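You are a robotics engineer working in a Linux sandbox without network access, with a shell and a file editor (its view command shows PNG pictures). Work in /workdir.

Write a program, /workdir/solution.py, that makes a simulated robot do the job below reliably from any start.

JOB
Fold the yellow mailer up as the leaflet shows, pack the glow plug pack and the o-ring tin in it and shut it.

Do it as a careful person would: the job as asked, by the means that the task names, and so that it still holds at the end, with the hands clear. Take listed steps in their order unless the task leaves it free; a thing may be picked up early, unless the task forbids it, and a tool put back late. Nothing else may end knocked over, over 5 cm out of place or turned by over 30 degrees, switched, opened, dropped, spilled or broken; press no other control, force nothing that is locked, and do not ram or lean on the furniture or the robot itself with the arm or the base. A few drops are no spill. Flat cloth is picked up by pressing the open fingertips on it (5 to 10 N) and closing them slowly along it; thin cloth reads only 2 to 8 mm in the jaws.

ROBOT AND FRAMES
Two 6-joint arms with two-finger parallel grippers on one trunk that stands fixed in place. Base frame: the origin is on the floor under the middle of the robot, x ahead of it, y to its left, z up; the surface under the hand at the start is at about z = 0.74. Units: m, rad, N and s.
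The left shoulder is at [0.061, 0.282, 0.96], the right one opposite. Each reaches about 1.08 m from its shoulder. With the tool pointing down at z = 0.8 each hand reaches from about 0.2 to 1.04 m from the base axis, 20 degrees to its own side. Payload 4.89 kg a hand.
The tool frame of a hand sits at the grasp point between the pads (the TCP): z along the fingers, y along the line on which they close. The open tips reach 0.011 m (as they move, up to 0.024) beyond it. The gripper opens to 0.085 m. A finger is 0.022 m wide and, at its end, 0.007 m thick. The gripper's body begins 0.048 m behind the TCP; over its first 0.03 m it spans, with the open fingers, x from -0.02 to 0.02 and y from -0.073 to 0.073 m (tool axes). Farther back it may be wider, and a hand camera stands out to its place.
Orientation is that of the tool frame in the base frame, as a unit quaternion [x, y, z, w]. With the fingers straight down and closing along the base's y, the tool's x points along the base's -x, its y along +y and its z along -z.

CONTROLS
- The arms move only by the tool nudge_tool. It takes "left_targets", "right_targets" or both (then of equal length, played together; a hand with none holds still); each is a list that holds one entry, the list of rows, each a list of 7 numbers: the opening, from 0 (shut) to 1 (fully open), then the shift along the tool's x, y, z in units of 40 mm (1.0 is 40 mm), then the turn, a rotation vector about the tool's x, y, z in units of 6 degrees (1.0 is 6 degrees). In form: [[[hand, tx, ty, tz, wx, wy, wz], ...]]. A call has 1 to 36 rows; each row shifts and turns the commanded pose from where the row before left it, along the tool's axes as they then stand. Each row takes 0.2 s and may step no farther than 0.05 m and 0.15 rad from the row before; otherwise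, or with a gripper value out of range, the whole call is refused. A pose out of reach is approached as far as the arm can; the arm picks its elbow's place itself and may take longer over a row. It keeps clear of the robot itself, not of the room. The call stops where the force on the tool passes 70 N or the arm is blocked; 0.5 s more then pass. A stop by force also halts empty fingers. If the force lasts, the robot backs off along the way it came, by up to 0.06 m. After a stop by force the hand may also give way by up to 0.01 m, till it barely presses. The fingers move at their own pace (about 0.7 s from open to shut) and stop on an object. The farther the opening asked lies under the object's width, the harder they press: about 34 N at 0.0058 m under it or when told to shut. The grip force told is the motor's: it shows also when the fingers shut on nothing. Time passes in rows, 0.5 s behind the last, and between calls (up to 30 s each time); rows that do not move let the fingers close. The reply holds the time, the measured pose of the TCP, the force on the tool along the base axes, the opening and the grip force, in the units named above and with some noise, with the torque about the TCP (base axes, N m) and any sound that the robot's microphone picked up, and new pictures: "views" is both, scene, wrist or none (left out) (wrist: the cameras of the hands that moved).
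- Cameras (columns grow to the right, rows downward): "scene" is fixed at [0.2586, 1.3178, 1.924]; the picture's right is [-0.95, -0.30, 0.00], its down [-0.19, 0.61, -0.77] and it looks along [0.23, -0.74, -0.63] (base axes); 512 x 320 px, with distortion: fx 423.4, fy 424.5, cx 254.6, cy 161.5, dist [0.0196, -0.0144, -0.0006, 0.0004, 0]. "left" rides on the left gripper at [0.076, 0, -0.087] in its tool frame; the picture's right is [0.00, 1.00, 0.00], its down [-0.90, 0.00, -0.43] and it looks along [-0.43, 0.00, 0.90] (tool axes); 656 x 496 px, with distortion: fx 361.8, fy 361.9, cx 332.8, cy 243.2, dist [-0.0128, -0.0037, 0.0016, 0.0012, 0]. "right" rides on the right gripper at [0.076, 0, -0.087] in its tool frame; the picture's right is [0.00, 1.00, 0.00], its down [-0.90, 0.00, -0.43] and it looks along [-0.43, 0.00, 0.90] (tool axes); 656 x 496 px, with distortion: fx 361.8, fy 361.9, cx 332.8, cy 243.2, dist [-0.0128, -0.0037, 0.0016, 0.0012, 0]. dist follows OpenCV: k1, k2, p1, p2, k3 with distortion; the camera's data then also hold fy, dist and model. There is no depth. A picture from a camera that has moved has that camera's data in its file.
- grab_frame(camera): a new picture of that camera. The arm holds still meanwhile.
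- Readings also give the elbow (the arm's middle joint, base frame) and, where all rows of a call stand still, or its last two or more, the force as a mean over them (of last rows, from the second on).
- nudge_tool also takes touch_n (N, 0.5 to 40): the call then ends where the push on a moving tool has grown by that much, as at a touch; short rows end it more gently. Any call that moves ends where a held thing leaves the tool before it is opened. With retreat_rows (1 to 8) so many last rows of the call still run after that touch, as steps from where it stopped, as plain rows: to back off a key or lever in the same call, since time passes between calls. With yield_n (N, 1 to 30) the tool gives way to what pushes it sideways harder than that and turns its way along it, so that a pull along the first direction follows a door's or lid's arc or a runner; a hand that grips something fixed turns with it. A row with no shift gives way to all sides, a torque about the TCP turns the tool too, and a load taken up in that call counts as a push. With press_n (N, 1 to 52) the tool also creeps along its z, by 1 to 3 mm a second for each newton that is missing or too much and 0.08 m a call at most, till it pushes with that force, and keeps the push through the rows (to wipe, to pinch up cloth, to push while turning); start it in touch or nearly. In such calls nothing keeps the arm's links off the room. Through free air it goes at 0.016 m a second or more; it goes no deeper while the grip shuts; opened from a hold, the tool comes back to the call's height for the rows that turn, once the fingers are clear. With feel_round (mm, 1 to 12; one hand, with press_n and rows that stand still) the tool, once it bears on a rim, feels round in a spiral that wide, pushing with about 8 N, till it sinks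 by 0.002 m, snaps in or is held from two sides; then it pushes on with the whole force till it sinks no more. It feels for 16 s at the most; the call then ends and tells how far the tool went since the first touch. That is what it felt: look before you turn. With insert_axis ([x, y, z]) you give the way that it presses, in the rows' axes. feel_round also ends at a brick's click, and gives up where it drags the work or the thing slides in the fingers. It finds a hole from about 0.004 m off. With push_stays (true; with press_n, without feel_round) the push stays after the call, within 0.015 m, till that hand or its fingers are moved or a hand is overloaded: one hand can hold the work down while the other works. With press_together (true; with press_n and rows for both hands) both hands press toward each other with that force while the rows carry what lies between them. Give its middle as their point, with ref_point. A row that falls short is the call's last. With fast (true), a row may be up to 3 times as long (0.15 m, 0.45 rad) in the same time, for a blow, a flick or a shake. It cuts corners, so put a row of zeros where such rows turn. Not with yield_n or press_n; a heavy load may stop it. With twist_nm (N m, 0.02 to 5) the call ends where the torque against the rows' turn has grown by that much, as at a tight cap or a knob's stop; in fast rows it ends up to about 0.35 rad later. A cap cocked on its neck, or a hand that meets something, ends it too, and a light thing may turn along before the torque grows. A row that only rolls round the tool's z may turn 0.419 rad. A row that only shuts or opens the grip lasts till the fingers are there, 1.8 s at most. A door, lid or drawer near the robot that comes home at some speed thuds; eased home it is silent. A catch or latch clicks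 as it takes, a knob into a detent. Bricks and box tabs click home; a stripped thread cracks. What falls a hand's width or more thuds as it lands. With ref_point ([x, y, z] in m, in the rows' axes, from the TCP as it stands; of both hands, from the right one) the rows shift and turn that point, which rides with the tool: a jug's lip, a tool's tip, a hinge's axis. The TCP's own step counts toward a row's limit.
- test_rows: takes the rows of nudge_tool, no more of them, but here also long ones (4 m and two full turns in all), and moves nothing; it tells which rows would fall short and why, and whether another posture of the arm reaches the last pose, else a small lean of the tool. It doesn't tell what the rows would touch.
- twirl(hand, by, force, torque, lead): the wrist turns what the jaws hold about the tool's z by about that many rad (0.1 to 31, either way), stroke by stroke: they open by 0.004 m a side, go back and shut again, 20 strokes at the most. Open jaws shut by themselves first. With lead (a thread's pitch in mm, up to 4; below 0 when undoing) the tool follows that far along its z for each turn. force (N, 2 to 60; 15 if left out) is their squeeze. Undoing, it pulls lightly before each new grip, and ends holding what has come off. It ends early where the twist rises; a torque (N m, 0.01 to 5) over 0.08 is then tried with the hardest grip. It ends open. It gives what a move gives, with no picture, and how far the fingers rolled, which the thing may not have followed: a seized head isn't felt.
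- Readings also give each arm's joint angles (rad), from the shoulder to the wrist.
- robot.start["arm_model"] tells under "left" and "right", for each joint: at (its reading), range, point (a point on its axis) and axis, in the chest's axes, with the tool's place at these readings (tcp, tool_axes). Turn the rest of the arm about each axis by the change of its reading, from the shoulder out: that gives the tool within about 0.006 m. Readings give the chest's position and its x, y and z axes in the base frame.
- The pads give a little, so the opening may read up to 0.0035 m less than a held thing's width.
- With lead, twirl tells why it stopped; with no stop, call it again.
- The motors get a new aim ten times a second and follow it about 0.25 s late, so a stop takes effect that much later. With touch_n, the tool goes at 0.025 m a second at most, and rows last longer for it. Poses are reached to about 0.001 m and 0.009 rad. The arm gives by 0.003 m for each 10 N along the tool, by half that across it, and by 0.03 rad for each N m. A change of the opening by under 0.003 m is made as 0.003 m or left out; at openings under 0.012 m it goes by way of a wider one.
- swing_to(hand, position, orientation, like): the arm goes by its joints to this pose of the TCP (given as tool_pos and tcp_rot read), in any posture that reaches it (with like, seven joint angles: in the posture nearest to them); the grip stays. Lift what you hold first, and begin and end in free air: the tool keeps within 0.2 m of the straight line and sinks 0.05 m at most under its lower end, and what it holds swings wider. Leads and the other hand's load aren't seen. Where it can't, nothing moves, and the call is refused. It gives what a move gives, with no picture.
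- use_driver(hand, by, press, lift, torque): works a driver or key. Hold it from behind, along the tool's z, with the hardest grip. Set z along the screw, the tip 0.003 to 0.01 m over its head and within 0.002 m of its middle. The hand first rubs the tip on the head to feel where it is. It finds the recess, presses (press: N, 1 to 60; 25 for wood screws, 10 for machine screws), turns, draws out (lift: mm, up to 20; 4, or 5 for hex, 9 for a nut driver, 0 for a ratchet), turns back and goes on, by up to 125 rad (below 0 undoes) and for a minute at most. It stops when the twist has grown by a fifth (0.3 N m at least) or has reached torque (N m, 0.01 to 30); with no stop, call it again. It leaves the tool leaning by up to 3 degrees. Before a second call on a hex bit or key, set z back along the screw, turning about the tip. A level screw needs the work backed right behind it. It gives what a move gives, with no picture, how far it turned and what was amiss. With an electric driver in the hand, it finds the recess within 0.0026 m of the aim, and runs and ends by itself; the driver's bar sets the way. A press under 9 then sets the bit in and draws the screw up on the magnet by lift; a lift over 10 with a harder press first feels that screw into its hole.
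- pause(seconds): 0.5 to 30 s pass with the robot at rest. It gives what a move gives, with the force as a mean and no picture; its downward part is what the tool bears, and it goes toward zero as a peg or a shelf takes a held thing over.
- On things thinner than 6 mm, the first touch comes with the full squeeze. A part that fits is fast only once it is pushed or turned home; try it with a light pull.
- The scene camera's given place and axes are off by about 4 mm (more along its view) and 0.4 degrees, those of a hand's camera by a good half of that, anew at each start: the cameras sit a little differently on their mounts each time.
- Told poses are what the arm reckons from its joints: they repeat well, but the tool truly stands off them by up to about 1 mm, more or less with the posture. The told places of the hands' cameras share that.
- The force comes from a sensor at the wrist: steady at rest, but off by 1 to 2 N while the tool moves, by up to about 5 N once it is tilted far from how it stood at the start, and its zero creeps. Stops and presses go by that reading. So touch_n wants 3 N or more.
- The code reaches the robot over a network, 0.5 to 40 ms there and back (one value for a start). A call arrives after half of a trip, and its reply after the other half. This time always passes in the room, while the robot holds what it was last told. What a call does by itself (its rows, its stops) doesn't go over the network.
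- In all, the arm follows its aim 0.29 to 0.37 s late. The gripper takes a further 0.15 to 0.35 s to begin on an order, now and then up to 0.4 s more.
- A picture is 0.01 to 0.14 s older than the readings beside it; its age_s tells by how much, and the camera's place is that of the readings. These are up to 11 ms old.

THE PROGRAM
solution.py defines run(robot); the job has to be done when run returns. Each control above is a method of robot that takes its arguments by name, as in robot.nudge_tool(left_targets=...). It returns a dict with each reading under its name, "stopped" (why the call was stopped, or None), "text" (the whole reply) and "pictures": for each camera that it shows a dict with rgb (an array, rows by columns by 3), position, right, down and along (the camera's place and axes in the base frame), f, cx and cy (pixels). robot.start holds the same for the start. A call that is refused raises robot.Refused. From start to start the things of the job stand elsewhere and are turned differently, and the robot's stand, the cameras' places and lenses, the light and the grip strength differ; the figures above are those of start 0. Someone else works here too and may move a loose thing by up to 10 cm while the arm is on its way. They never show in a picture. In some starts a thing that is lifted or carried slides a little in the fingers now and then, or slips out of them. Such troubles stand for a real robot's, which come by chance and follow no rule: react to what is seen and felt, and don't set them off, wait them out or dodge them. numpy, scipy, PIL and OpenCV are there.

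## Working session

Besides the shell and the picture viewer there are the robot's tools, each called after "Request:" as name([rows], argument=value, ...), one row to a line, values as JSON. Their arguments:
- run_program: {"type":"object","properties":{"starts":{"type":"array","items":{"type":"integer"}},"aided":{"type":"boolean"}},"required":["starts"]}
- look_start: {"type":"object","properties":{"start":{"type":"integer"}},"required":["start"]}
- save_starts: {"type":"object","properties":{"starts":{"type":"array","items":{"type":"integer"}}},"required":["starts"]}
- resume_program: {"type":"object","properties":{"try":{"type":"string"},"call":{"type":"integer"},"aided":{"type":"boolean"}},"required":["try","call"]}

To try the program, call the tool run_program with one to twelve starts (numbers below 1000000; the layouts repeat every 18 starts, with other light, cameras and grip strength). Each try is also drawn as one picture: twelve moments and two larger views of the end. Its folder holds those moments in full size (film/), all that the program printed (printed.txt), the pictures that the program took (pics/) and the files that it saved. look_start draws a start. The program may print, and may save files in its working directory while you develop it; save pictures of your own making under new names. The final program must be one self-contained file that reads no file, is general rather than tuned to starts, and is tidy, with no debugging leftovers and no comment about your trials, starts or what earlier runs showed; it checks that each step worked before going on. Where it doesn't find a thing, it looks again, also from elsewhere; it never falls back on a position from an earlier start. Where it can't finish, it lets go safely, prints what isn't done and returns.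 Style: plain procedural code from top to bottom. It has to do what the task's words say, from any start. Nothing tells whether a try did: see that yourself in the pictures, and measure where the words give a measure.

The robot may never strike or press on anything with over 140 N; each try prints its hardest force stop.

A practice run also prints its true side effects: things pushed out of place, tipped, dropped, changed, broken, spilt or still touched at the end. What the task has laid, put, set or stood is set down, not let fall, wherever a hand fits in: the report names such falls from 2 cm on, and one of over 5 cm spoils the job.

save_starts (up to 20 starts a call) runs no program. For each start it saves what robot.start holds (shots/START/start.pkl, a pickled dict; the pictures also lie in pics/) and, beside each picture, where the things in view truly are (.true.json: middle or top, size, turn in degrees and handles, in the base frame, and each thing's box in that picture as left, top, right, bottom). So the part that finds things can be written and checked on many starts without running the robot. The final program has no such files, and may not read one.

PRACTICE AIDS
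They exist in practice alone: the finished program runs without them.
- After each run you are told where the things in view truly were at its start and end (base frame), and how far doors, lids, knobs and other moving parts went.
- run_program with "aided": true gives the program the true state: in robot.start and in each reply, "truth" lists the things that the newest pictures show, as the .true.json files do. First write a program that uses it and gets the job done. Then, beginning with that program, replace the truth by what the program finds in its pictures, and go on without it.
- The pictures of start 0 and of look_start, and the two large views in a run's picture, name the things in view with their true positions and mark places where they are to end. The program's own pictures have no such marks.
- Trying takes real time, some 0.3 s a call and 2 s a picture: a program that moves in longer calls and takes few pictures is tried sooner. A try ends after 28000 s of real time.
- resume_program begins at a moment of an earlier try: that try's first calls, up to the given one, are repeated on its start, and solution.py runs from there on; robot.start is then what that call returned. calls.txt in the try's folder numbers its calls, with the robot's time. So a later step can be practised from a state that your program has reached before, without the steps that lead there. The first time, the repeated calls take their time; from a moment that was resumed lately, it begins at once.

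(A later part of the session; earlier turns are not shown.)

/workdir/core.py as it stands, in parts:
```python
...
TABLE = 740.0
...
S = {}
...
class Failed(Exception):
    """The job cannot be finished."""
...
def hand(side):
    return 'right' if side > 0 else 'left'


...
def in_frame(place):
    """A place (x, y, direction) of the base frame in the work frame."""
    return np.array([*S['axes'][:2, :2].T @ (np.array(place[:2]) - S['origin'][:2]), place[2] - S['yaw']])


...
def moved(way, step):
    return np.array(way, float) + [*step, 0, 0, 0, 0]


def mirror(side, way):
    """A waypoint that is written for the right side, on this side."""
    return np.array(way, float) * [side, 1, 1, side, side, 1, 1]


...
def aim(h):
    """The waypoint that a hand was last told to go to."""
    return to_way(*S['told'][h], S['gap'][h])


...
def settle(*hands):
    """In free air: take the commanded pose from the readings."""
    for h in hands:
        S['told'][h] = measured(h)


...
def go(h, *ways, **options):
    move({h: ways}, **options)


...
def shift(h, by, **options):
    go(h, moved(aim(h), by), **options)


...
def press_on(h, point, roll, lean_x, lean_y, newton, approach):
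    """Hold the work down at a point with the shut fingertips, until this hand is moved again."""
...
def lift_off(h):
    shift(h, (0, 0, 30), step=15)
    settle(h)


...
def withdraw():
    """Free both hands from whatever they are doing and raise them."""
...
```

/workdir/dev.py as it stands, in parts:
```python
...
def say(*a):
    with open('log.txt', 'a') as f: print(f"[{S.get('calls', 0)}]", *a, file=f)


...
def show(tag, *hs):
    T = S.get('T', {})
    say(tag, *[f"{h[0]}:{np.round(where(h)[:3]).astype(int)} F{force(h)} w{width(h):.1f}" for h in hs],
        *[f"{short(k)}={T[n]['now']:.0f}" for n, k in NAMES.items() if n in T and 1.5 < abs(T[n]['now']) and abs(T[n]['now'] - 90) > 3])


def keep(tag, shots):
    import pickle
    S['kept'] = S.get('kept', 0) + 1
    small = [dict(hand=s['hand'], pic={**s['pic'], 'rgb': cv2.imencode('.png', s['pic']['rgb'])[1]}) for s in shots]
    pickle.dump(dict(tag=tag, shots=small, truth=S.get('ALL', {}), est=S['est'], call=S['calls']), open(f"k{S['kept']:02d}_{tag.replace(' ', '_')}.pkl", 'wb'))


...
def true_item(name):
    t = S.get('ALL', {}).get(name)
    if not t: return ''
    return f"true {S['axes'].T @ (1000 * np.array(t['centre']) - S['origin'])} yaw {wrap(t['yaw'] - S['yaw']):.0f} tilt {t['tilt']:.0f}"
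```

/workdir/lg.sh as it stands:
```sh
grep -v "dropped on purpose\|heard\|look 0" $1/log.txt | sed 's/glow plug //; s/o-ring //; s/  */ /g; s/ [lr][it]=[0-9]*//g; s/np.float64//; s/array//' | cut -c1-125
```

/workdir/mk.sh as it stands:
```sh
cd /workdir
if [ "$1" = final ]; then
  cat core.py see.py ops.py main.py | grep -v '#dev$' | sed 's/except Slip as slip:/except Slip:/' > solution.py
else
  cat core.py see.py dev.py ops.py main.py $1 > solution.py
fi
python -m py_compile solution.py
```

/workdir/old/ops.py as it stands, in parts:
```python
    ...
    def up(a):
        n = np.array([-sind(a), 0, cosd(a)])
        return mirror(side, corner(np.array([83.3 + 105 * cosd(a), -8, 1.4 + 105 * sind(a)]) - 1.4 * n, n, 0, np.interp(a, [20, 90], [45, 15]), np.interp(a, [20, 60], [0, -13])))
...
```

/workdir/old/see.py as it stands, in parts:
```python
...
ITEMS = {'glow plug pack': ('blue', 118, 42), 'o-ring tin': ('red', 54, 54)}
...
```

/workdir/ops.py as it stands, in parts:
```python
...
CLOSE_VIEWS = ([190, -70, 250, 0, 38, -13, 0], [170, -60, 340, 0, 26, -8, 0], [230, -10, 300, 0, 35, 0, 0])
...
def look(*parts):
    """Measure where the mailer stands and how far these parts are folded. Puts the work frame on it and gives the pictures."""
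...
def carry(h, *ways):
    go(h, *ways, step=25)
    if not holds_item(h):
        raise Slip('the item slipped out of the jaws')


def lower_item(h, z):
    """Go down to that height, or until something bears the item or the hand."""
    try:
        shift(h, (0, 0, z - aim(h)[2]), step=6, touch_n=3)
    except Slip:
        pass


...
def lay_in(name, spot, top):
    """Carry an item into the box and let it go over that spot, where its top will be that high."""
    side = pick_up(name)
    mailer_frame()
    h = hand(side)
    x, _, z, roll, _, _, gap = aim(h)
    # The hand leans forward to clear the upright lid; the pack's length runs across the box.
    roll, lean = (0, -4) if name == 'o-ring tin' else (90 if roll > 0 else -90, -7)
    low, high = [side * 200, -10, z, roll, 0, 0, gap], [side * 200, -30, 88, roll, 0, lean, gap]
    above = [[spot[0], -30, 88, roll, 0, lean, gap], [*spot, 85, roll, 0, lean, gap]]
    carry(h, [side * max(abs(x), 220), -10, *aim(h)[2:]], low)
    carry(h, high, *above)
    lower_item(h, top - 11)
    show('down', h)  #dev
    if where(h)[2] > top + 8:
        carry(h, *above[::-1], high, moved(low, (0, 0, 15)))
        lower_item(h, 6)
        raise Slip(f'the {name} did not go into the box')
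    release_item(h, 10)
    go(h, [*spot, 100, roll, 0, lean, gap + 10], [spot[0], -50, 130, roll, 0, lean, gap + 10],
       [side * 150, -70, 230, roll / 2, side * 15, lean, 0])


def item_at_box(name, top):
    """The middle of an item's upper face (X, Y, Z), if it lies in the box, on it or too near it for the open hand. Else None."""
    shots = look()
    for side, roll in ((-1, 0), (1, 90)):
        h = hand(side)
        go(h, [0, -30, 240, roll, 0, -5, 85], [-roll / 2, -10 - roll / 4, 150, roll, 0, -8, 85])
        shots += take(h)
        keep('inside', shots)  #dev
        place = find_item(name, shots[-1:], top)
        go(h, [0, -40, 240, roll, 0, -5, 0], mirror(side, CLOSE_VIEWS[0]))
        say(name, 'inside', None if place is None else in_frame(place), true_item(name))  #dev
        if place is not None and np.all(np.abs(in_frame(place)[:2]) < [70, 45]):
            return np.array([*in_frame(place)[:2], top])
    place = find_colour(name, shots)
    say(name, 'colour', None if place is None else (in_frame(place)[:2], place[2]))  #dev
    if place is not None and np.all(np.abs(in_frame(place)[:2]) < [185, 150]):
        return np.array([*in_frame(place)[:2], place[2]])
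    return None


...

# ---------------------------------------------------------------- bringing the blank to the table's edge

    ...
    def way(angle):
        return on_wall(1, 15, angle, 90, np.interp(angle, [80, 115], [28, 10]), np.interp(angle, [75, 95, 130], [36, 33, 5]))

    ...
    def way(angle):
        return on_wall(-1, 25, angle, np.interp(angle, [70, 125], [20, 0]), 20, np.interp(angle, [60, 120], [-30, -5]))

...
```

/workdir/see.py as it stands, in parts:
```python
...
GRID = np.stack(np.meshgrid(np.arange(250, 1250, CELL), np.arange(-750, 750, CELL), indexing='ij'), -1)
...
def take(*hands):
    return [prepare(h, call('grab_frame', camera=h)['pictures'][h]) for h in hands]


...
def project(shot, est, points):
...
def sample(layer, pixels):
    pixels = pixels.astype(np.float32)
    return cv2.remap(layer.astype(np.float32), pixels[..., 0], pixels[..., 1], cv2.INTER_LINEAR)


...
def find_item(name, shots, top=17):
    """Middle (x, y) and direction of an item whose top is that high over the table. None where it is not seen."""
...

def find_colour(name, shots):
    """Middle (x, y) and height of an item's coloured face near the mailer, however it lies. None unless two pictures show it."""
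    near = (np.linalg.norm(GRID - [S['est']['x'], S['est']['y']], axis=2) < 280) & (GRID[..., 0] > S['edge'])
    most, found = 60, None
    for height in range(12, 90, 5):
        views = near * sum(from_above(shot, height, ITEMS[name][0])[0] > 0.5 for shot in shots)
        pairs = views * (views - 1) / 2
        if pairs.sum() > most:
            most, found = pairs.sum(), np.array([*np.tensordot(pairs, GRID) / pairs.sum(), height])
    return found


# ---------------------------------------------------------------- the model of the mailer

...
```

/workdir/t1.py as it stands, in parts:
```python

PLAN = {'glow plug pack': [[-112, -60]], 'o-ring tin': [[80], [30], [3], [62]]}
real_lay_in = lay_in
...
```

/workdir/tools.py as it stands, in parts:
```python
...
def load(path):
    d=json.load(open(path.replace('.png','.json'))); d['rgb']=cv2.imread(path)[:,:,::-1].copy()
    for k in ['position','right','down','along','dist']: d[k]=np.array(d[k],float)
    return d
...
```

```bash
cd /workdir && python - <<'E'
s=open('see.py').read()
a=s.index('def find_colour'); b=s.index('# ---------------------------------------------------------------- the model of the mailer')
s=s[:a]+'''def find_colour(name, shots):
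    """Roughly where an item is near the mailer (X, Y, Z), however it lies: where two or more pictures show its colour. Else None."""
    cells = GRID[(np.linalg.norm(GRID - S['origin'][:2], axis=2) < 250) & (GRID[..., 0] > S['edge'])]
    points = np.array([np.c_[cells, np.full(len(cells), TABLE + height)] for height in range(-8, 100, 5)])
    views = sum(sample(shot[ITEMS[name][0]], project(shot, S['est'], points)) > 0.5 for shot in shots)
    pairs = views * (views - 1) / 2
    return S['axes'].T @ (np.tensordot(pairs, points) / pairs.sum() - S['origin']) if pairs.sum() > 300 else None


'''+s[b:]
open('see.py','w').write(s)
s=open('ops.py').read()
a=s.index('def item_at_box'); b=s.index("# ---------------------------------------------------------------- bringing the blank")
s=s[:a]+'''def item_at_box(name, top, lies_well):
    """The middle of an item's upper face (X, Y, Z), if it lies in the box, on it or too near it for the open hand. Else None."""
    shots = look()
    for side, roll in ((-1, 0), (1, 90)):
        h = hand(side)
        go(h, [0, -30, 240, roll, 0, -5, 85], [-roll / 2, -10 - roll / 4, 150, roll, 0, -8, 85])
        shots += take(h)
        keep('inside', shots)  #dev
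        go(h, [0, -40, 240, roll, 0, -5, 0], mirror(side, CLOSE_VIEWS[0]))
        flat = find_item(name, shots[2:], top)
        say(name, 'inside', None if flat is None else in_frame(flat), true_item(name))  #dev
        if flat is not None:
            flat = np.array([*in_frame(flat)[:2], top])
            if lies_well(flat):
                return flat
    rough = find_colour(name, shots)
    say(name, 'colour', rough)  #dev
    if rough is None or np.any(np.abs(rough[:2]) > [180, 150]):
        return None
    return flat if flat is not None and np.linalg.norm(flat - rough) < 18 else rough


def hold_box(side):
    press_on(hand(side), (side * 83, -34, 62), 0, side * 57, 0, 18, approach=30)


def slide_item(place, spot):
    """Move an item under a light press of the fingertips: inside the box to its spot, outside away from the box."""
    side, inside = 1 if place[0] > 0 else -1, np.all(np.abs(place[:2]) < [80, 52])
    goal, lean = (spot, 0) if inside else (place[:2] + [side * 90, 0], side * 25)
    rows = int(np.linalg.norm(place[:2] - goal) / 3) + 2
    h, ways = hand(side), [[x, y, place[2] + 3, 0, lean, -8, 0] for x, y in np.linspace(place[:2], goal, rows)]
    if inside:
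        hold_box(-side)
    go(h, moved(ways[0], (0, -25, 200)), moved(ways[0], (0, 0, 60)))
    lower_item(h, place[2] + 3)
    shift(h, (0, 0, 2))
    go(h, *[moved(way, (0, 0, aim(h)[2] - way[2])) for way in ways[:1] * 4 + ways], press_n=5)
    show('slid', h)  #dev
    settle(h)
    lift_off(h)
    shift(h, (0, -30, 170))
    if inside:
        lift_off(hand(-side))


def pack(name, spot, top, least, most):
    """Lay an item on a spot in the box, and see that it lies flat with its middle between least and most (X, Y). Gives that middle."""
    def lies_well(place):
        return place is not None and np.all(place > (*least, 0)) and np.all(place < (*most, top + 10))

    place = None
    for _ in range(10):
        try:
            if place is None:
                lay_in(name, spot, top)
            else:
                slide_item(place, spot)
        except Slip as slip:
            say('slip', slip)  #dev
            withdraw()
        place = item_at_box(name, top, lies_well)
        if lies_well(place):
            return place
    raise Failed(f'the {name} does not lie flat in the box')


'''+s[b:]
open('ops.py','w').write(s)
E
sh mk.sh t1.py
```

```text
(no output)
```

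Request:
resume_program(try="059_start132", call=216, aided=true)

```text
start 132: the program ran to its end; ended at 805 s after 192 calls; force stops 0; side effects: glow plug pack was let fall 5 cm into its place; picture: runs/062_start132/film.png
truly, at the start (base frame, m): yellow mailer middle [0.767, -0.021, 0.741], turned 172.0 degrees; glow plug pack middle [0.697, 0.412, 0.748], turned -169.0 degrees; yellow mailer inside top [0.766, -0.025, 0.743], turned 172.0 degrees; o-ring tin middle [0.779, -0.341, 0.748], turned 34.0 degrees; yellow mailer right front ear middle [0.676, 0.072, 0.741], turned to -0.0 degrees (shut 90.0, open 0.0); yellow mailer tuck flap middle [0.734, -0.254, 0.741], turned to -0.0 degrees (shut 90.0, open 0.0); yellow mailer right lid wing middle [0.652, -0.167, 0.741], turned to 0.0 degrees (shut 90.0, open 0.0); yellow mailer front wall middle [0.778, 0.059, 0.741], turned to 0.0 degrees (shut 90.0, open 0.0); yellow mailer right inner wall middle [0.591, 0.004, 0.741], turned to -0.0 degrees (shut 90.0, open 0.0); yellow mailer right wall top middle [0.622, -0.001, 0.741], turned to -0.0 degrees (shut 90.0, open 0.0); yellow mailer lid middle [0.745, -0.18, 0.741], turned to -0.0 degrees (shut 90.0, open 0.0); yellow mailer right outer wall middle [0.655, -0.005, 0.741], turned to -0.0 degrees (shut 90.0, open 0.0); yellow mailer right back ear middle [0.654, -0.085, 0.741], turned to 0.0 degrees (shut 90.0, open 0.0); yellow mailer left lid wing middle [0.837, -0.193, 0.741], turned to 0.0 degrees (shut 90.0, open 0.0); yellow mailer back wall middle [0.756, -0.101, 0.741], turned to -0.0 degrees (shut 90.0, open 0.0); yellow mailer left front ear middle [0.879, 0.044, 0.741], turned to -0.0 degrees (shut 90.0, open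 0.0)
truly, at the end (base frame, m): yellow mailer middle [0.615, -0.035, 0.741], turned -84.0 degrees; glow plug pack middle [0.586, 0.001, 0.785], turned -84.0 degrees; yellow mailer inside top [0.619, -0.035, 0.743], turned -84.0 degrees; o-ring tin middle [0.779, -0.341, 0.748], turned 34.0 degrees; yellow mailer right lid wing middle [0.675, -0.123, 0.851], turned to 0.1 degrees (shut 90.0, open 0.0); yellow mailer left lid wing middle [0.655, 0.063, 0.851], turned to 0.1 degrees (shut 90.0, open 0.0); yellow mailer tuck flap middle [0.664, -0.03, 0.926], turned to 1.1 degrees (shut 90.0, open 0.0); yellow mailer right wall top middle [0.623, -0.115, 0.8], turned to 94.6 degrees (shut 90.0, open 0.0); yellow mailer left wall top middle [0.606, 0.044, 0.8], turned to 93.7 degrees (shut 90.0, open 0.0); yellow mailer right front ear middle [0.594, -0.118, 0.77], turned to 89.4 degrees (shut 90.0, open 0.0); yellow mailer left front ear middle [0.577, 0.041, 0.77], turned to 89.4 degrees (shut 90.0, open 0.0); yellow mailer right outer wall middle [0.624, -0.118, 0.771], turned to 89.5 degrees (shut 90.0, open 0.0); yellow mailer left outer wall middle [0.605, 0.048, 0.771], turned to 89.5 degrees (shut 90.0, open 0.0); yellow mailer right inner wall middle [0.623, -0.111, 0.771], turned to 84.6 degrees (shut 90.0, open 0.0); yellow mailer left inner wall middle [0.606, 0.04, 0.771], turned to 85.6 degrees (shut 90.0, open 0.0); yellow mailer lid middle [0.665, -0.03, 0.85], turned to -0.2 degrees (shut 90.0, open 0.0)
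truly, parts that move: yellow mailer right front ear turns from 90 (shut) to 0 (open) degrees: -0 at the start, -0 to 89.4 on the way, 89.4 at the end; yellow mailer tuck flap turns from 90 (shut) to 0 (open) degrees: -0 at the start, -0 to 1.1 on the way, 1.1 at the end; yellow mailer right lid wing turns from 90 (shut) to 0 (open) degrees: 0 at the start, 0 to 0.1 on the way, 0.1 at the end; yellow mailer front wall turns from 90 (shut) to 0 (open) degrees: 0 at the start, 0 to 89.5 on the way, 89.5 at the end; yellow mailer right inner wall turns from 90 (shut) to 0 (open) degrees: -0 at the start, -0 to 84.8 on the way, 84.6 at the end; yellow mailer right wall top turns from 90 (shut) to 0 (open) degrees: -0 at the start, -0 to 94.8 on the way, 94.6 at the end; yellow mailer lid turns from 90 (shut) to 0 (open) degrees: -0 at the start, -0.3 to -0 on the way, -0.2 at the end; yellow mailer right outer wall turns from 90 (shut) to 0 (open) degrees: -0 at the start, -0 to 89.6 on the way, 89.5 at the end
Stopped the glow plug pack does not lie flat in the box
```

```bash
cd /workdir && sh lg.sh runs/062_start132 | grep -v astray
```

```text
[15] pack [696. 412.4 10.9] grip 41.6 9.7
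[19] DROP at -112 true [-114.2 -27.8 43. ] yaw 0 tilt 38
[29] pack inside None true [-120.4 -27.8 43. ] yaw 0 tilt 38
[32] pack inside None true [-120.4 -27.8 43. ] yaw 0 tilt 38
[32] pack colour [-98.6 -15.9 43.7]
[36] slid l:[-165 -8 22] F[-1.5 -0.1 -0.8] w0.0
[44] pack inside None true [-132.4 -24.1 39. ] yaw -1 tilt 33
[47] pack inside None true [-132.4 -24.1 39. ] yaw -1 tilt 33
[47] pack colour [-113.2 -11.7 38.3]
[51] slid l:[-181 -4 20] F[-0.6 0.3 -1.1] w0.0
[59] pack inside None true [-134.7 -23.5 39. ] yaw 0 tilt 32
[62] pack inside None true [-134.7 -23.5 39. ] yaw 0 tilt 32
[62] pack colour [-117.4 -11.3 37.6]
[66] slid l:[-185 -5 19] F[-0.7 -0.2 -0.9] w0.0
[74] pack inside None true [-138.1 -23.4 38. ] yaw -0 tilt 31
[77] pack inside None true [-138.1 -23.4 38. ] yaw -0 tilt 31
[77] pack colour [-123.2 -10.5 36.6]
[81] slid l:[-190 -3 20] F[ 3.1 -1.8 6.3] w0.0
[89] pack inside [-164.1 -18.1 180.2] true [-149.1 -16.4 8. ] yaw -0 tilt 0
[92] pack inside [-164.1 -18.1 180.2] true [-149.1 -16.4 8. ] yaw -0 tilt 0
[92] pack colour [-152.6 -14.5 23.7]
[96] slid l:[-245 -15 20] F[ 5. -0. 11.2] w0.0
[104] pack inside None true [-234.3 -13.5 8. ] yaw -0 tilt 0
[107] pack inside [-218. -14. 179.6] true [-234.3 -13.5 8. ] yaw -0 tilt 0
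[107] pack colour [-199.4 -9.7 20.1]
[118] pack [576.4 198. 96.1] grip 41.6 9.7
[122] DROP at -60 true [-39.4 -25.4 45. ] yaw -0 tilt 36
[132] pack inside None true [-38.3 -24.5 45. ] yaw -0 tilt 36
[135] pack inside [-71.1 -12. 173.7] true [-38.3 -24.5 45. ] yaw -0 tilt 36
[135] pack colour [-53.9 -10.4 39.3]
[142] slid l:[ 0 -4 35] F[-0.4 -0.7 -0.1] w0.0
[151] pack inside None true [-38.3 -24.1 45. ] yaw -0 tilt 36
[154] pack inside [-71.3 -12.7 173.8] true [-38.3 -24.1 45. ] yaw -0 tilt 36
[154] pack colour [-53.8 -10.5 38.3]
[161] slid l:[ 0 -5 36] F[-1. -1.1 -1.1] w0.0
[170] pack inside None true [-39. -23.9 45. ] yaw -1 tilt 36
[173] pack inside None true [-39. -23.9 45. ] yaw -1 tilt 36
[173] pack colour [-53.8 -10.3 38.4]
[180] slid l:[ 1 -4 35] F[-0.1 -0.5 -0.1] w0.0
[189] pack inside None true [-38.3 -23. 45. ] yaw -1 tilt 36
[192] pack inside [-71.2 -11.4 173.4] true [-38.3 -23. 45. ] yaw -1 tilt 36
[192] pack colour [-53.1 -9.5 39.1]
```

```bash
cd /workdir && sed -i 's|rows = int(np.linalg.norm(place\[:2\] - goal) / 3) + 2|rows = int(np.linalg.norm(place[:2] - goal) / 1.5) + 2|; s|for way in ways\[:1\] \* 4 + ways\], press_n=5)|for way in ways[:1] * 4 + ways], press_n=8)|' ops.py && sh mk.sh t1.py
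```

```text
(no output)
```

Request:
resume_program(try="059_start132", call=216, aided=true)

```text
start 132: the program ran to its end; ended at 827 s after 176 calls; force stops 0; side effects: glow plug pack was let fall 4 cm into its place; picture: runs/063_start132/film.png
truly, at the start (base frame, m): yellow mailer middle [0.767, -0.021, 0.741], turned 172.0 degrees; glow plug pack middle [0.697, 0.412, 0.748], turned -169.0 degrees; yellow mailer inside top [0.766, -0.025, 0.743], turned 172.0 degrees; o-ring tin middle [0.779, -0.341, 0.748], turned 34.0 degrees; yellow mailer right front ear middle [0.676, 0.072, 0.741], turned to -0.0 degrees (shut 90.0, open 0.0); yellow mailer tuck flap middle [0.734, -0.254, 0.741], turned to -0.0 degrees (shut 90.0, open 0.0); yellow mailer right lid wing middle [0.652, -0.167, 0.741], turned to 0.0 degrees (shut 90.0, open 0.0); yellow mailer front wall middle [0.778, 0.059, 0.741], turned to 0.0 degrees (shut 90.0, open 0.0); yellow mailer right inner wall middle [0.591, 0.004, 0.741], turned to -0.0 degrees (shut 90.0, open 0.0); yellow mailer right wall top middle [0.622, -0.001, 0.741], turned to -0.0 degrees (shut 90.0, open 0.0); yellow mailer lid middle [0.745, -0.18, 0.741], turned to -0.0 degrees (shut 90.0, open 0.0); yellow mailer right outer wall middle [0.655, -0.005, 0.741], turned to -0.0 degrees (shut 90.0, open 0.0); yellow mailer right back ear middle [0.654, -0.085, 0.741], turned to 0.0 degrees (shut 90.0, open 0.0); yellow mailer left lid wing middle [0.837, -0.193, 0.741], turned to 0.0 degrees (shut 90.0, open 0.0); yellow mailer back wall middle [0.756, -0.101, 0.741], turned to -0.0 degrees (shut 90.0, open 0.0); yellow mailer left front ear middle [0.879, 0.044, 0.741], turned to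 -0.0 degrees (shut 90.0, open 0.0)
truly, at the end (base frame, m): yellow mailer middle [0.619, -0.034, 0.741], turned -84.0 degrees; glow plug pack middle [0.587, 0.104, 0.778], turned -84.0 degrees; yellow mailer inside top [0.623, -0.033, 0.743], turned -84.0 degrees; o-ring tin middle [0.779, -0.341, 0.748], turned 34.0 degrees; yellow mailer right lid wing middle [0.679, -0.121, 0.851], turned to 0.1 degrees (shut 90.0, open 0.0); yellow mailer left lid wing middle [0.659, 0.065, 0.851], turned to 0.1 degrees (shut 90.0, open 0.0); yellow mailer tuck flap middle [0.668, -0.028, 0.926], turned to 1.1 degrees (shut 90.0, open 0.0); yellow mailer right wall top middle [0.627, -0.113, 0.8], turned to 94.7 degrees (shut 90.0, open 0.0); yellow mailer left wall top middle [0.61, 0.046, 0.8], turned to 91.4 degrees (shut 90.0, open 0.0); yellow mailer right front ear middle [0.598, -0.116, 0.77], turned to 89.4 degrees (shut 90.0, open 0.0); yellow mailer left front ear middle [0.581, 0.043, 0.77], turned to 89.4 degrees (shut 90.0, open 0.0); yellow mailer right outer wall middle [0.627, -0.117, 0.771], turned to 89.6 degrees (shut 90.0, open 0.0); yellow mailer left outer wall middle [0.61, 0.05, 0.771], turned to 89.5 degrees (shut 90.0, open 0.0); yellow mailer right inner wall middle [0.627, -0.11, 0.771], turned to 84.5 degrees (shut 90.0, open 0.0); yellow mailer left inner wall middle [0.611, 0.042, 0.772], turned to 87.9 degrees (shut 90.0, open 0.0); yellow mailer lid middle [0.669, -0.028, 0.85], turned to -0.3 degrees (shut 90.0, open 0.0)
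truly, parts that move: yellow mailer right front ear turns from 90 (shut) to 0 (open) degrees: -0 at the start, -0 to 89.4 on the way, 89.4 at the end; yellow mailer tuck flap turns from 90 (shut) to 0 (open) degrees: -0 at the start, -0 to 1.1 on the way, 1.1 at the end; yellow mailer right lid wing turns from 90 (shut) to 0 (open) degrees: 0 at the start, 0 to 0.1 on the way, 0.1 at the end; yellow mailer front wall turns from 90 (shut) to 0 (open) degrees: 0 at the start, 0 to 89.5 on the way, 89.5 at the end; yellow mailer right inner wall turns from 90 (shut) to 0 (open) degrees: -0 at the start, -0 to 84.5 on the way, 84.5 at the end; yellow mailer right wall top turns from 90 (shut) to 0 (open) degrees: -0 at the start, -0 to 94.8 on the way, 94.7 at the end; yellow mailer lid turns from 90 (shut) to 0 (open) degrees: -0 at the start, -0.3 to -0 on the way, -0.3 at the end; yellow mailer right outer wall turns from 90 (shut) to 0 (open) degrees: -0 at the start, -0 to 89.6 on the way, 89.6 at the end
Stopped the glow plug pack does not lie flat in the box
```

```bash
cd /workdir && sh lg.sh runs/063_start132 | grep -v astray | awk '/inside/{l=$0;next} /colour/{print l} {print}'
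```

```text
[15] pack [696. 412.5 11.3] grip 41.6 9.7
[19] DROP at -112 true [-111.1 -29. 45. ] yaw 0 tilt 40
[32] pack inside None true [-116.6 -27.5 45. ] yaw -1 tilt 40
[32] pack colour [-94.9 -15.9 45.2]
[37] slid l:[-157 -11 26] F[-1. -1. 1.7] w0.0
[48] pack inside None true [-130.3 -23.4 40. ] yaw 0 tilt 34
[48] pack colour [-110.9 -10.2 38.7]
[53] slid l:[-177 -6 21] F[-0.8 -1.3 4. ] w0.0
[64] pack inside None true [-134. -19.7 39. ] yaw -1 tilt 33
[64] pack colour [-115. -7.4 38.7]
[69] slid l:[-185 -3 18] F[-1.6 -1.2 4. ] w0.0
[80] pack inside None true [-136. -19.5 39. ] yaw -0 tilt 33
[80] pack colour [-117.2 -5.8 37.3]
[85] slid l:[-183 -2 20] F[-1.3 -1.4 5.1] w0.0
[96] pack inside None true [-135.9 -19.6 39. ] yaw -0 tilt 32
[96] pack colour [-117.9 -6.5 37.8]
[101] slid l:[-184 -3 20] F[-1. -1.5 4.1] w0.0
[112] pack inside None true [-138. -18.4 38. ] yaw -1 tilt 32
[112] pack colour [-120.3 -5. 37.4]
[117] slid l:[-186 -1 19] F[-1.9 -2.6 5.3] w0.0
[128] pack inside None true [-137.9 -18.1 38. ] yaw -0 tilt 31
[128] pack colour [-122.1 -4.9 36.4]
[133] slid l:[-193 -1 15] F[-1.1 -1.6 2.4] w0.0
[144] pack inside None true [-140.1 -16.2 38. ] yaw -1 tilt 31
[144] pack colour [-124.1 -2.9 36.3]
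[149] slid l:[-195 0 16] F[-1.4 -2.1 4. ] w0.0
[160] pack inside None true [-139.5 -16.2 38. ] yaw -0 tilt 31
[160] pack colour [-125.5 -3.5 35.9]
[165] slid l:[-192 0 17] F[-0.8 -0.8 5. ] w0.0
[176] pack inside None true [-139.6 -16.5 38. ] yaw -0 tilt 31
[176] pack colour [-125.4 -3.8 35.8]
```

```bash
cd /workdir && python - <<'E'
s=open('ops.py').read()
a=s.index('def slide_item'); b=s.index("def pack(")
s=s[:a]+'''def slide_item(h, place, goal, lean):
    """Move an item that lies flat under a light press of the fingertips."""
    go(h, [place[0], place[1] - 25, 230, 0, lean, -8, 0], [*place[:2], 90, 0, lean, -8, 0])
    lower_item(h, place[2])
    shift(h, (0, 0, 2))
    go(h, *[aim(h)] * 4, moved(aim(h), (*(goal - place[:2]), 0)), step=3, press_n=5)


def push_off_wall(h, start, goal, y):
    """Pass over a side wall from start to goal (X), which pushes a leaning item's end off it, and press the item flat."""
    go(h, [start, y - 25, 230, 0, 0, -8, 0], [start, y, 68, 0, 0, -8, 0])
    go(h, [goal, y, 68, 0, 0, -8, 0], step=5, touch_n=10)
    go(h, *[aim(h)] * 22, press_n=5)


def adjust_item(place, spot, top):
    """Bring an item that lies in the box to its spot, and one that lies beside it out to where it can be picked up."""
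    side, inside = 1 if place[0] > 0 else -1, np.all(np.abs(place[:2]) < [76, 52])
    h = hand(side)
    if inside:
        hold_box(-side)
    if place[2] > top + 10:
        push_off_wall(h, *side * np.array([135, 40] if inside else [30, 135]), place[1])
    elif inside:
        slide_item(h, place, spot, 0)
    else:
        slide_item(h, place, (side * 225, place[1]), side * 25)
    show('slid', h)  #dev
    settle(h)
    lift_off(h)
    shift(h, (0, -30, 170))
    if inside:
        lift_off(hand(-side))


'''+s[b:]
s=s.replace("                slide_item(place, spot)\n","                adjust_item(place, spot, top)\n")
open('ops.py','w').write(s)
E
sed -i 's/| cut -c1-125$/| cut -c1-125 | grep -v astray | awk '"'"'\/inside\/{l=$0;next} \/colour\/{print l} {print}'"'"'/' lg.sh; sh mk.sh t1.py
```

```text
(no output)
```

Request:
resume_program(try="059_start132", call=216, aided=true)

```text
start 132: the program ran to its end; ended at 829 s after 205 calls; force stops 0; side effects: none; picture: runs/064_start132/film.png
truly, at the start (base frame, m): yellow mailer middle [0.767, -0.021, 0.741], turned 172.0 degrees; glow plug pack middle [0.697, 0.412, 0.748], turned -169.0 degrees; yellow mailer inside top [0.766, -0.025, 0.743], turned 172.0 degrees; o-ring tin middle [0.779, -0.341, 0.748], turned 34.0 degrees; yellow mailer right front ear middle [0.676, 0.072, 0.741], turned to -0.0 degrees (shut 90.0, open 0.0); yellow mailer tuck flap middle [0.734, -0.254, 0.741], turned to -0.0 degrees (shut 90.0, open 0.0); yellow mailer right lid wing middle [0.652, -0.167, 0.741], turned to 0.0 degrees (shut 90.0, open 0.0); yellow mailer front wall middle [0.778, 0.059, 0.741], turned to 0.0 degrees (shut 90.0, open 0.0); yellow mailer right inner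 wall middle [0.591, 0.004, 0.741], turned to -0.0 degrees (shut 90.0, open 0.0); yellow mailer right wall top middle [0.622, -0.001, 0.741], turned to -0.0 degrees (shut 90.0, open 0.0); yellow mailer lid middle [0.745, -0.18, 0.741], turned to -0.0 degrees (shut 90.0, open 0.0); yellow mailer right outer wall middle [0.655, -0.005, 0.741], turned to -0.0 degrees (shut 90.0, open 0.0); yellow mailer right back ear middle [0.654, -0.085, 0.741], turned to 0.0 degrees (shut 90.0, open 0.0); yellow mailer left lid wing middle [0.837, -0.193, 0.741], turned to 0.0 degrees (shut 90.0, open 0.0); yellow mailer back wall middle [0.756, -0.101, 0.741], turned to -0.0 degrees (shut 90.0, open 0.0); yellow mailer left front ear middle [0.879, 0.044, 0.741], turned to -0.0 degrees (shut 90.0, open 0.0)
truly, at the end (base frame, m): yellow mailer middle [0.587, -0.037, 0.741], turned -69.0 degrees; glow plug pack middle [0.58, -0.013, 0.764], turned -113.0 degrees; yellow mailer inside top [0.591, -0.035, 0.743], turned -69.0 degrees; o-ring tin middle [0.779, -0.341, 0.748], turned 34.0 degrees; yellow mailer left lid wing middle [0.603, 0.07, 0.851], turned to -1.1 degrees (shut 90.0, open 0.0); yellow mailer right lid wing middle [0.67, -0.105, 0.851], turned to 0.1 degrees (shut 90.0, open 0.0); yellow mailer left wall top middle [0.558, 0.038, 0.8], turned to 92.5 degrees (shut 90.0, open 0.0); yellow mailer right wall top middle [0.616, -0.112, 0.8], turned to 94.2 degrees (shut 90.0, open 0.0); yellow mailer tuck flap middle [0.638, -0.017, 0.926], turned to 1.1 degrees (shut 90.0, open 0.0); yellow mailer left front ear middle [0.531, 0.027, 0.77], turned to 89.4 degrees (shut 90.0, open 0.0); yellow mailer right front ear middle [0.589, -0.122, 0.77], turned to 89.4 degrees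 (shut 90.0, open 0.0); yellow mailer left outer wall middle [0.557, 0.041, 0.771], turned to 89.5 degrees (shut 90.0, open 0.0); yellow mailer right outer wall middle [0.617, -0.115, 0.771], turned to 89.5 degrees (shut 90.0, open 0.0); yellow mailer left inner wall middle [0.559, 0.034, 0.772], turned to 86.8 degrees (shut 90.0, open 0.0); yellow mailer right inner wall middle [0.614, -0.108, 0.771], turned to 85.1 degrees (shut 90.0, open 0.0); yellow mailer lid middle [0.637, -0.018, 0.85], turned to -1.0 degrees (shut 90.0, open 0.0)
truly, parts that move: yellow mailer right front ear turns from 90 (shut) to 0 (open) degrees: -0 at the start, -0 to 90.2 on the way, 89.4 at the end; yellow mailer tuck flap turns from 90 (shut) to 0 (open) degrees: -0 at the start, -0 to 1.1 on the way, 1.1 at the end; yellow mailer right lid wing turns from 90 (shut) to 0 (open) degrees: 0 at the start, 0 to 0.1 on the way, 0.1 at the end; yellow mailer front wall turns from 90 (shut) to 0 (open) degrees: 0 at the start, 0 to 89.5 on the way, 89.5 at the end; yellow mailer right inner wall turns from 90 (shut) to 0 (open) degrees: -0 at the start, -0 to 85.3 on the way, 85.1 at the end; yellow mailer right wall top turns from 90 (shut) to 0 (open) degrees: -0 at the start, -0 to 94.8 on the way, 94.2 at the end; yellow mailer lid turns from 90 (shut) to 0 (open) degrees: -0 at the start, -1.5 to -0 on the way, -1 at the end; yellow mailer right outer wall turns from 90 (shut) to 0 (open) degrees: -0 at the start, -0 to 90.5 on the way, 89.5 at the end
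Stopped the glow plug pack does not lie flat in the box
```

```bash
cd /workdir && sh lg.sh runs/064_start132
```

```text
[15] pack [696.8 412.3 10.6] grip 41.6 9.4
[19] DROP at -112 true [-116.1 -27.8 44. ] yaw 0 tilt 39
[32] pack inside None true [-118.7 -28. 44. ] yaw 0 tilt 39
[32] pack colour [-97.5 -15.4 43.8]
[35] slid l:[-136 -9 25] F[-0.5 -0.3 -0.9] w0.0
[46] pack inside [-161.8 -27. 179.8] true [-144.9 -26.7 8. ] yaw 0 tilt 0
[46] pack colour [-153.4 -22.4 22.8]
[50] slid l:[-220 -25 20] F[ 2.2 -1.8 12.6] w0.0
[61] pack inside [-190.5 -23.2 179.3] true [-205. -23. 8.] yaw 0 tilt 0
[61] pack colour [-183.1 -20.1 20.9]
[72] pack [576.3 203.4 92. ] grip 41.6 9.3
[76] DROP at -60 true [-57.2 -29.6 70. ] yaw -1 tilt 1
[89] pack inside None true [-55.2 -30.4 70. ] yaw -0 tilt 1
[89] pack colour [-65. -10.6 46.2]
[94] slip stopped in row 10 (left hand): the force on the tool changed by as much as was asked; the commanded pose now lies o
[111] pack inside None true [-31.7 -0.1 62. ] yaw -36 tilt 28
[111] pack colour [-34.4 18.4 39.6]
[116] slip stopped in row 11 (left hand): the force on the tool changed by as much as was asked; the commanded pose now lies 
[133] pack inside None true [-24.1 3.3 24. ] yaw -44 tilt 90
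[133] pack colour [-18.7 2.5 39.3]
[139] slid l:[-40 7 45] F[-2.1 -0.2 5.5] w0.0
[151] pack inside None true [-23.8 3.3 24. ] yaw -44 tilt 90
[151] pack colour [-19.1 2.9 40. ]
[157] slid l:[-40 6 45] F[-2. -1.2 3.3] w0.0
[169] pack inside None true [-24.3 3.1 24. ] yaw -44 tilt 90
[169] pack colour [-19.8 3.1 39.2]
[175] slid l:[-40 6 45] F[-1.2 -1.2 3.8] w0.0
[187] pack inside None true [-24.3 3. 24. ] yaw -44 tilt 90
[187] pack colour [-19. 2.6 40.2]
[193] slid l:[-40 6 45] F[ 0.6 -2.2 5.4] w0.0
[205] pack inside None true [-24.8 2.1 24. ] yaw -44 tilt 90
[205] pack colour [-20.2 2.6 39.2]
```

```bash
cd /workdir && python - <<'E'
s=open('ops.py').read()
old=s[s.index("    low, high = [side * 200"):s.index("    lower_item(h, top - 11)")]
new='''    low, high = [side * 200, -15, z, roll, 0, 0, gap], [side * 200, -15, 88, roll, 0, lean, gap]
    above = [[spot[0], -15, 88, roll, 0, lean, gap], [*spot, 85, roll, 0, lean, gap]]
    carry(h, [side * max(abs(x), 220), -15, *aim(h)[2:]], low)
    carry(h, high, *above)
'''
s=s.replace(old,new)
open('ops.py','w').write(s)
E
sed -i "s/\[\[-112, -60\]\]/[[-60]]/" t1.py; sh mk.sh t1.py
```

```text
(no output)
```

Request:
resume_program(try="059_start132", call=216, aided=true)

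```text
start 132: the program ran to its end; ended at 843 s after 202 calls; force stops 0; side effects: none; picture: runs/065_start132/film.png
truly, at the start (base frame, m): yellow mailer middle [0.767, -0.021, 0.741], turned 172.0 degrees; glow plug pack middle [0.697, 0.412, 0.748], turned -169.0 degrees; yellow mailer inside top [0.766, -0.025, 0.743], turned 172.0 degrees; o-ring tin middle [0.779, -0.341, 0.748], turned 34.0 degrees; yellow mailer right front ear middle [0.676, 0.072, 0.741], turned to -0.0 degrees (shut 90.0, open 0.0); yellow mailer tuck flap middle [0.734, -0.254, 0.741], turned to -0.0 degrees (shut 90.0, open 0.0); yellow mailer right lid wing middle [0.652, -0.167, 0.741], turned to 0.0 degrees (shut 90.0, open 0.0); yellow mailer front wall middle [0.778, 0.059, 0.741], turned to 0.0 degrees (shut 90.0, open 0.0); yellow mailer right inner wall middle [0.591, 0.004, 0.741], turned to -0.0 degrees (shut 90.0, open 0.0); yellow mailer right wall top middle [0.622, -0.001, 0.741], turned to -0.0 degrees (shut 90.0, open 0.0); yellow mailer lid middle [0.745, -0.18, 0.741], turned to -0.0 degrees (shut 90.0, open 0.0); yellow mailer right outer wall middle [0.655, -0.005, 0.741], turned to -0.0 degrees (shut 90.0, open 0.0); yellow mailer right back ear middle [0.654, -0.085, 0.741], turned to 0.0 degrees (shut 90.0, open 0.0); yellow mailer left lid wing middle [0.837, -0.193, 0.741], turned to 0.0 degrees (shut 90.0, open 0.0); yellow mailer back wall middle [0.756, -0.101, 0.741], turned to -0.0 degrees (shut 90.0, open 0.0); yellow mailer left front ear middle [0.879, 0.044, 0.741], turned to -0.0 degrees (shut 90.0, open 0.0)
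truly, at the end (base frame, m): yellow mailer middle [0.586, -0.004, 0.741], turned -70.0 degrees; glow plug pack middle [0.589, 0.009, 0.764], turned -106.0 degrees; yellow mailer inside top [0.589, -0.002, 0.743], turned -70.0 degrees; o-ring tin middle [0.779, -0.341, 0.748], turned 34.0 degrees; yellow mailer right lid wing middle [0.667, -0.074, 0.851], turned to 0.0 degrees (shut 90.0, open 0.0); yellow mailer left lid wing middle [0.605, 0.103, 0.851], turned to -2.1 degrees (shut 90.0, open 0.0); yellow mailer right wall top middle [0.612, -0.079, 0.8], turned to 94.1 degrees (shut 90.0, open 0.0); yellow mailer left wall top middle [0.559, 0.072, 0.8], turned to 92.6 degrees (shut 90.0, open 0.0); yellow mailer tuck flap middle [0.638, 0.015, 0.926], turned to 1.1 degrees (shut 90.0, open 0.0); yellow mailer right front ear middle [0.585, -0.089, 0.77], turned to 89.4 degrees (shut 90.0, open 0.0); yellow mailer left front ear middle [0.531, 0.062, 0.77], turned to 89.4 degrees (shut 90.0, open 0.0); yellow mailer right outer wall middle [0.614, -0.082, 0.771], turned to 89.5 degrees (shut 90.0, open 0.0); yellow mailer left outer wall middle [0.557, 0.075, 0.771], turned to 89.5 degrees (shut 90.0, open 0.0); yellow mailer right inner wall middle [0.611, -0.076, 0.771], turned to 85.2 degrees (shut 90.0, open 0.0); yellow mailer left inner wall middle [0.56, 0.068, 0.772], turned to 86.7 degrees (shut 90.0, open 0.0); yellow mailer lid middle [0.636, 0.014, 0.85], turned to -1.2 degrees (shut 90.0, open 0.0)
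truly, parts that move: yellow mailer right front ear turns from 90 (shut) to 0 (open) degrees: -0 at the start, -0 to 90.4 on the way, 89.4 at the end; yellow mailer tuck flap turns from 90 (shut) to 0 (open) degrees: -0 at the start, -0 to 1.1 on the way, 1.1 at the end; yellow mailer right lid wing turns from 90 (shut) to 0 (open) degrees: 0 at the start, 0 to 0.1 on the way, 0 at the end; yellow mailer front wall turns from 90 (shut) to 0 (open) degrees: 0 at the start, 0 to 89.5 on the way, 89.5 at the end; yellow mailer right inner wall turns from 90 (shut) to 0 (open) degrees: -0 at the start, -0 to 85.6 on the way, 85.2 at the end; yellow mailer right wall top turns from 90 (shut) to 0 (open) degrees: -0 at the start, -0 to 94.8 on the way, 94.1 at the end; yellow mailer lid turns from 90 (shut) to 0 (open) degrees: -0 at the start, -1.8 to -0 on the way, -1.2 at the end; yellow mailer right outer wall turns from 90 (shut) to 0 (open) degrees: -0 at the start, -0 to 90.5 on the way, 89.5 at the end
Stopped the glow plug pack does not lie flat in the box
```

```bash
cd /workdir && sh lg.sh runs/065_start132
```

```text
[15] pack [695.8 412.1 10.8] grip 41.6 9.6
[19] DROP at -60 true [-61. -28.3 70. ] yaw -2 tilt 1
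[32] pack inside None true [-59.9 -29.1 70. ] yaw -1 tilt 1
[32] pack colour [-69.6 -8.9 46.6]
[37] slip stopped in row 10 (left hand): the force on the tool changed by as much as was asked; the commanded pose now lies o
[54] pack inside None true [-31.1 -0.9 62. ] yaw -36 tilt 33
[54] pack colour [-35.5 18. 38.3]
[59] slip stopped in row 11 (left hand): the force on the tool changed by as much as was asked; the commanded pose now lies o
[76] pack inside None true [-12.1 7.8 24. ] yaw -37 tilt 90
[76] pack colour [-8.4 9.8 40.3]
[82] slid l:[-40 13 44] F[-1.6 -1.2 5.6] w0.0 lwi=-2
[94] pack inside None true [-10.9 8.4 24. ] yaw -36 tilt 90
[94] pack colour [-7.9 9.5 40.4]
[100] slid l:[-40 13 44] F[-1.8 -0.1 5.1] w0.0 lwi=-2
[112] pack inside None true [-11.6 8.8 24. ] yaw -37 tilt 90
[112] pack colour [-7.7 9.3 40.8]
[118] slid l:[-39 12 44] F[-2.3 -1.7 4.5] w0.0 lwi=-2
[130] pack inside None true [-10.7 9.1 24. ] yaw -36 tilt 90
[130] pack colour [-7.1 10. 41.2]
[136] slid l:[-40 14 44] F[-2.3 -1.6 3.7] w0.0 lwi=-2
[148] pack inside None true [-10.7 8.7 24. ] yaw -36 tilt 90
[148] pack colour [-7. 9.4 40.7]
[154] slid l:[-40 13 44] F[-1.6 -1.5 5.5] w0.0 lwi=-2
[166] pack inside None true [-11.3 8.4 24. ] yaw -36 tilt 90
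[166] pack colour [-7.8 9.9 39.6]
[172] slid l:[-40 12 44] F[-2. -2.7 5. ] w0.0 lwi=-2
[184] pack inside None true [-10. 8. 24.] yaw -35 tilt 90
[184] pack colour [-6.8 10.2 39.3]
[190] slid l:[-40 13 44] F[-1.4 -1.4 5.7] w0.0 lwi=-2
[202] pack inside None true [-9.6 8.2 24. ] yaw -36 tilt 90
[202] pack colour [-5.9 10. 40.2]
```

```bash
cd /workdir && sed -i "s/, -30, 88/, -15, 88/g" t1.py && grep -n "88, roll" t1.py ops.py | cut -c1-150; sh mk.sh t1.py
```

```text
t1.py:22:        go(h, [*spot, 88, roll, 0, lean, gap], step=10)
t1.py:23:        go(h, [0, -15, 88, roll, 0, lean, gap], [side * 200, -15, 88, roll, 0, lean, gap])
t1.py:29:        carry(h, [side * max(abs(x), 220), -10, *aim(h)[2:]], [side * 200, -10, z, roll, 0, 0, gap], [side * 200, -15, 88, roll, 0, lean, gap
t1.py:31:    go(h, [X, -15, 88, roll, 0, lean, gap])
ops.py:199:    low, high = [side * 200, -15, z, roll, 0, 0, gap], [side * 200, -15, 88, roll, 0, lean, gap]
ops.py:200:    above = [[spot[0], -15, 88, roll, 0, lean, gap], [*spot, 85, roll, 0, lean, gap]]
```

Request:
resume_program(try="059_start132", call=216, aided=true)

```text
start 132: the program ran to its end; ended at 792 s after 221 calls; force stops 0; side effects: oring tin was dropped, not set down; glow plug pack was let fall 4 cm into its place; o-ring tin was let fall 6 cm into its place; picture: runs/066_start132/film.png
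truly, at the start (base frame, m): yellow mailer middle [0.767, -0.021, 0.741], turned 172.0 degrees; glow plug pack middle [0.697, 0.412, 0.748], turned -169.0 degrees; yellow mailer inside top [0.766, -0.025, 0.743], turned 172.0 degrees; o-ring tin middle [0.779, -0.341, 0.748], turned 34.0 degrees; yellow mailer right front ear middle [0.676, 0.072, 0.741], turned to -0.0 degrees (shut 90.0, open 0.0); yellow mailer tuck flap middle [0.734, -0.254, 0.741], turned to -0.0 degrees (shut 90.0, open 0.0); yellow mailer right lid wing middle [0.652, -0.167, 0.741], turned to 0.0 degrees (shut 90.0, open 0.0); yellow mailer front wall middle [0.778, 0.059, 0.741], turned to 0.0 degrees (shut 90.0, open 0.0); yellow mailer right inner wall middle [0.591, 0.004, 0.741], turned to -0.0 degrees (shut 90.0, open 0.0); yellow mailer right wall top middle [0.622, -0.001, 0.741], turned to -0.0 degrees (shut 90.0, open 0.0); yellow mailer lid middle [0.745, -0.18, 0.741], turned to -0.0 degrees (shut 90.0, open 0.0); yellow mailer right outer wall middle [0.655, -0.005, 0.741], turned to -0.0 degrees (shut 90.0, open 0.0); yellow mailer right back ear middle [0.654, -0.085, 0.741], turned to 0.0 degrees (shut 90.0, open 0.0); yellow mailer left lid wing middle [0.837, -0.193, 0.741], turned to 0.0 degrees (shut 90.0, open 0.0); yellow mailer back wall middle [0.756, -0.101, 0.741], turned to -0.0 degrees (shut 90.0, open 0.0); yellow mailer left front ear middle [0.879, 0.044, 0.741], turned to -0.0 degrees (shut 90.0, open 0.0)
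truly, at the end (base frame, m): yellow mailer middle [0.609, 0.003, 0.741], turned -89.0 degrees; glow plug pack middle [0.598, 0.004, 0.751], turned -89.0 degrees; yellow mailer inside top [0.613, 0.003, 0.743], turned -89.0 degrees; o-ring tin middle [0.594, -0.01, 0.768], turned -44.0 degrees; yellow mailer tuck flap middle [0.659, 0.004, 0.926], turned to 1.1 degrees (shut 90.0, open 0.0); yellow mailer left lid wing middle [0.658, 0.098, 0.851], turned to 0.1 degrees (shut 90.0, open 0.0); yellow mailer right lid wing middle [0.662, -0.089, 0.851], turned to 0.1 degrees (shut 90.0, open 0.0); yellow mailer lid middle [0.66, 0.004, 0.85], turned to -0.2 degrees (shut 90.0, open 0.0); yellow mailer left wall top middle [0.607, 0.083, 0.8], turned to 92.7 degrees (shut 90.0, open 0.0); yellow mailer right wall top middle [0.611, -0.077, 0.8], turned to 94.8 degrees (shut 90.0, open 0.0); yellow mailer left outer wall middle [0.607, 0.087, 0.771], turned to 89.5 degrees (shut 90.0, open 0.0); yellow mailer left inner wall middle [0.608, 0.08, 0.772], turned to 86.6 degrees (shut 90.0, open 0.0); yellow mailer right outer wall middle [0.611, -0.08, 0.771], turned to 89.6 degrees (shut 90.0, open 0.0); yellow mailer right inner wall middle [0.611, -0.073, 0.771], turned to 84.5 degrees (shut 90.0, open 0.0); yellow mailer front wall middle [0.557, 0.002, 0.771], turned to 89.5 degrees (shut 90.0, open 0.0); yellow mailer back wall middle [0.66, 0.004, 0.771], turned to 90.5 degrees (shut 90.0, open 0.0)
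truly, parts that move: yellow mailer right front ear turns from 90 (shut) to 0 (open) degrees: -0 at the start, -0 to 89.4 on the way, 89.4 at the end; yellow mailer tuck flap turns from 90 (shut) to 0 (open) degrees: -0 at the start, -0 to 1.1 on the way, 1.1 at the end; yellow mailer right lid wing turns from 90 (shut) to 0 (open) degrees: 0 at the start, 0 to 0.1 on the way, 0.1 at the end; yellow mailer front wall turns from 90 (shut) to 0 (open) degrees: 0 at the start, 0 to 89.5 on the way, 89.5 at the end; yellow mailer right inner wall turns from 90 (shut) to 0 (open) degrees: -0 at the start, -0 to 84.9 on the way, 84.5 at the end; yellow mailer right wall top turns from 90 (shut) to 0 (open) degrees: -0 at the start, -0 to 94.8 on the way, 94.8 at the end; yellow mailer lid turns from 90 (shut) to 0 (open) degrees: -0 at the start, -0.3 to -0 on the way, -0.2 at the end; yellow mailer right outer wall turns from 90 (shut) to 0 (open) degrees: -0 at the start, -0 to 89.6 on the way, 89.6 at the end
Stopped the o-ring tin was not found
```

```bash
cd /workdir && sh lg.sh $(ls -d runs/* | tail -1)
```

```text
[15] pack [695.3 412.3 11.3] grip 41.6 9.1
[19] DROP at -60 true [-47.9 -13.6 48. ] yaw -1 tilt 41
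[32] pack inside None true [-48.5 -14.1 48. ] yaw -1 tilt 41
[32] pack colour [-63.9 1.8 39.7]
[38] slid l:[-41 8 23] F[-0.3 0. -0.4] w0.0
[50] pack inside [-13.7 -17.7 180.5] true [-12.2 -17.2 11. ] yaw -0 tilt 0
[50] pack colour [ -6.5 -12.3 22.2]
[57] slid l:[ 0 -9 21] F[-3.2 -1.7 4. ] w0.0
[66] PACKED true [ -1. -10.7 12. ] yaw -1 tilt 0
[77] tin [ 776.9 -341.9 135. ] grip 53.2 17.9
[79] stopped: stopped in row 7 (right hand): the held thing left the tool; the commanded pose is now the
[79] slip stopped in row 7 (right hand): the held thing left the tool; the commanded pose is now the measured one
[92] tin inside None true [354. 22.7 8. ] yaw 123 tilt 0
[92] tin colour None
[103] tin [ 641.2 -351.2 135. ] grip 53.6 16.8
[106] stopped: stopped in row 9 (right hand): the held thing left the tool; the commanded pose is now the
[106] slip stopped in row 9 (right hand): the held thing left the tool; the commanded pose is now the measured one
[119] tin inside [116.5 -19.5 88.6] true [126.2 -11.2 8. ] yaw 128 tilt 0
[119] tin colour [125.5 -11.7 17.3]
[124] slid r:[223 -10 20] F[-5. 0.4 12.1] w0.0
[135] tin inside [195.1 -14. 245.3] true [224.4 -9.6 8. ] yaw 128 tilt 0
[135] tin colour [213.8 -7.6 19.4]
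[146] tin [ 602.5 -220. 0. ] grip 53.6 17.8
[150] down r:[ -1 -10 26] F[0.4 0.8 1.6] w53.6
[158] PACKED true [-2.2 -7.8 28. ] yaw 129 tilt 0
[164] DROP at 30 true [ 30.7 -15.6 28. ] yaw 131 tilt 0
[174] PACKED true [ 30.3 -15.8 28. ] yaw 130 tilt 0
[180] DROP at 3 true [ 3.3 -15.1 28. ] yaw 135 tilt 0
[190] PACKED true [ 2.9 -15.3 28. ] yaw 135 tilt 0
[196] DROP at 62 true [ 12.9 -15.6 28. ] yaw 44 tilt 180
[209] tin inside None true [ 13.1 -16.3 28. ] yaw 45 tilt 180
[209] tin colour None
```

```bash
cd /workdir && python - <<'E'
import pickle,glob,cv2,numpy as np
f=sorted(glob.glob('runs/066_start132/k*inside.pkl'))[-1]
d=pickle.load(open(f,'rb'))
ims=[cv2.imdecode(s['pic']['rgb'],1) for s in d['shots']]
cv2.imwrite('tmp/m.png',cv2.resize(np.hstack(ims[2:])[...,::-1],None,fx=0.75,fy=0.75,interpolation=cv2.INTER_AREA))
E
ls runs/*/k*inside.pkl | wc -l; ls runs/*/k*item.pkl | wc -l
```

```text
206
209
```

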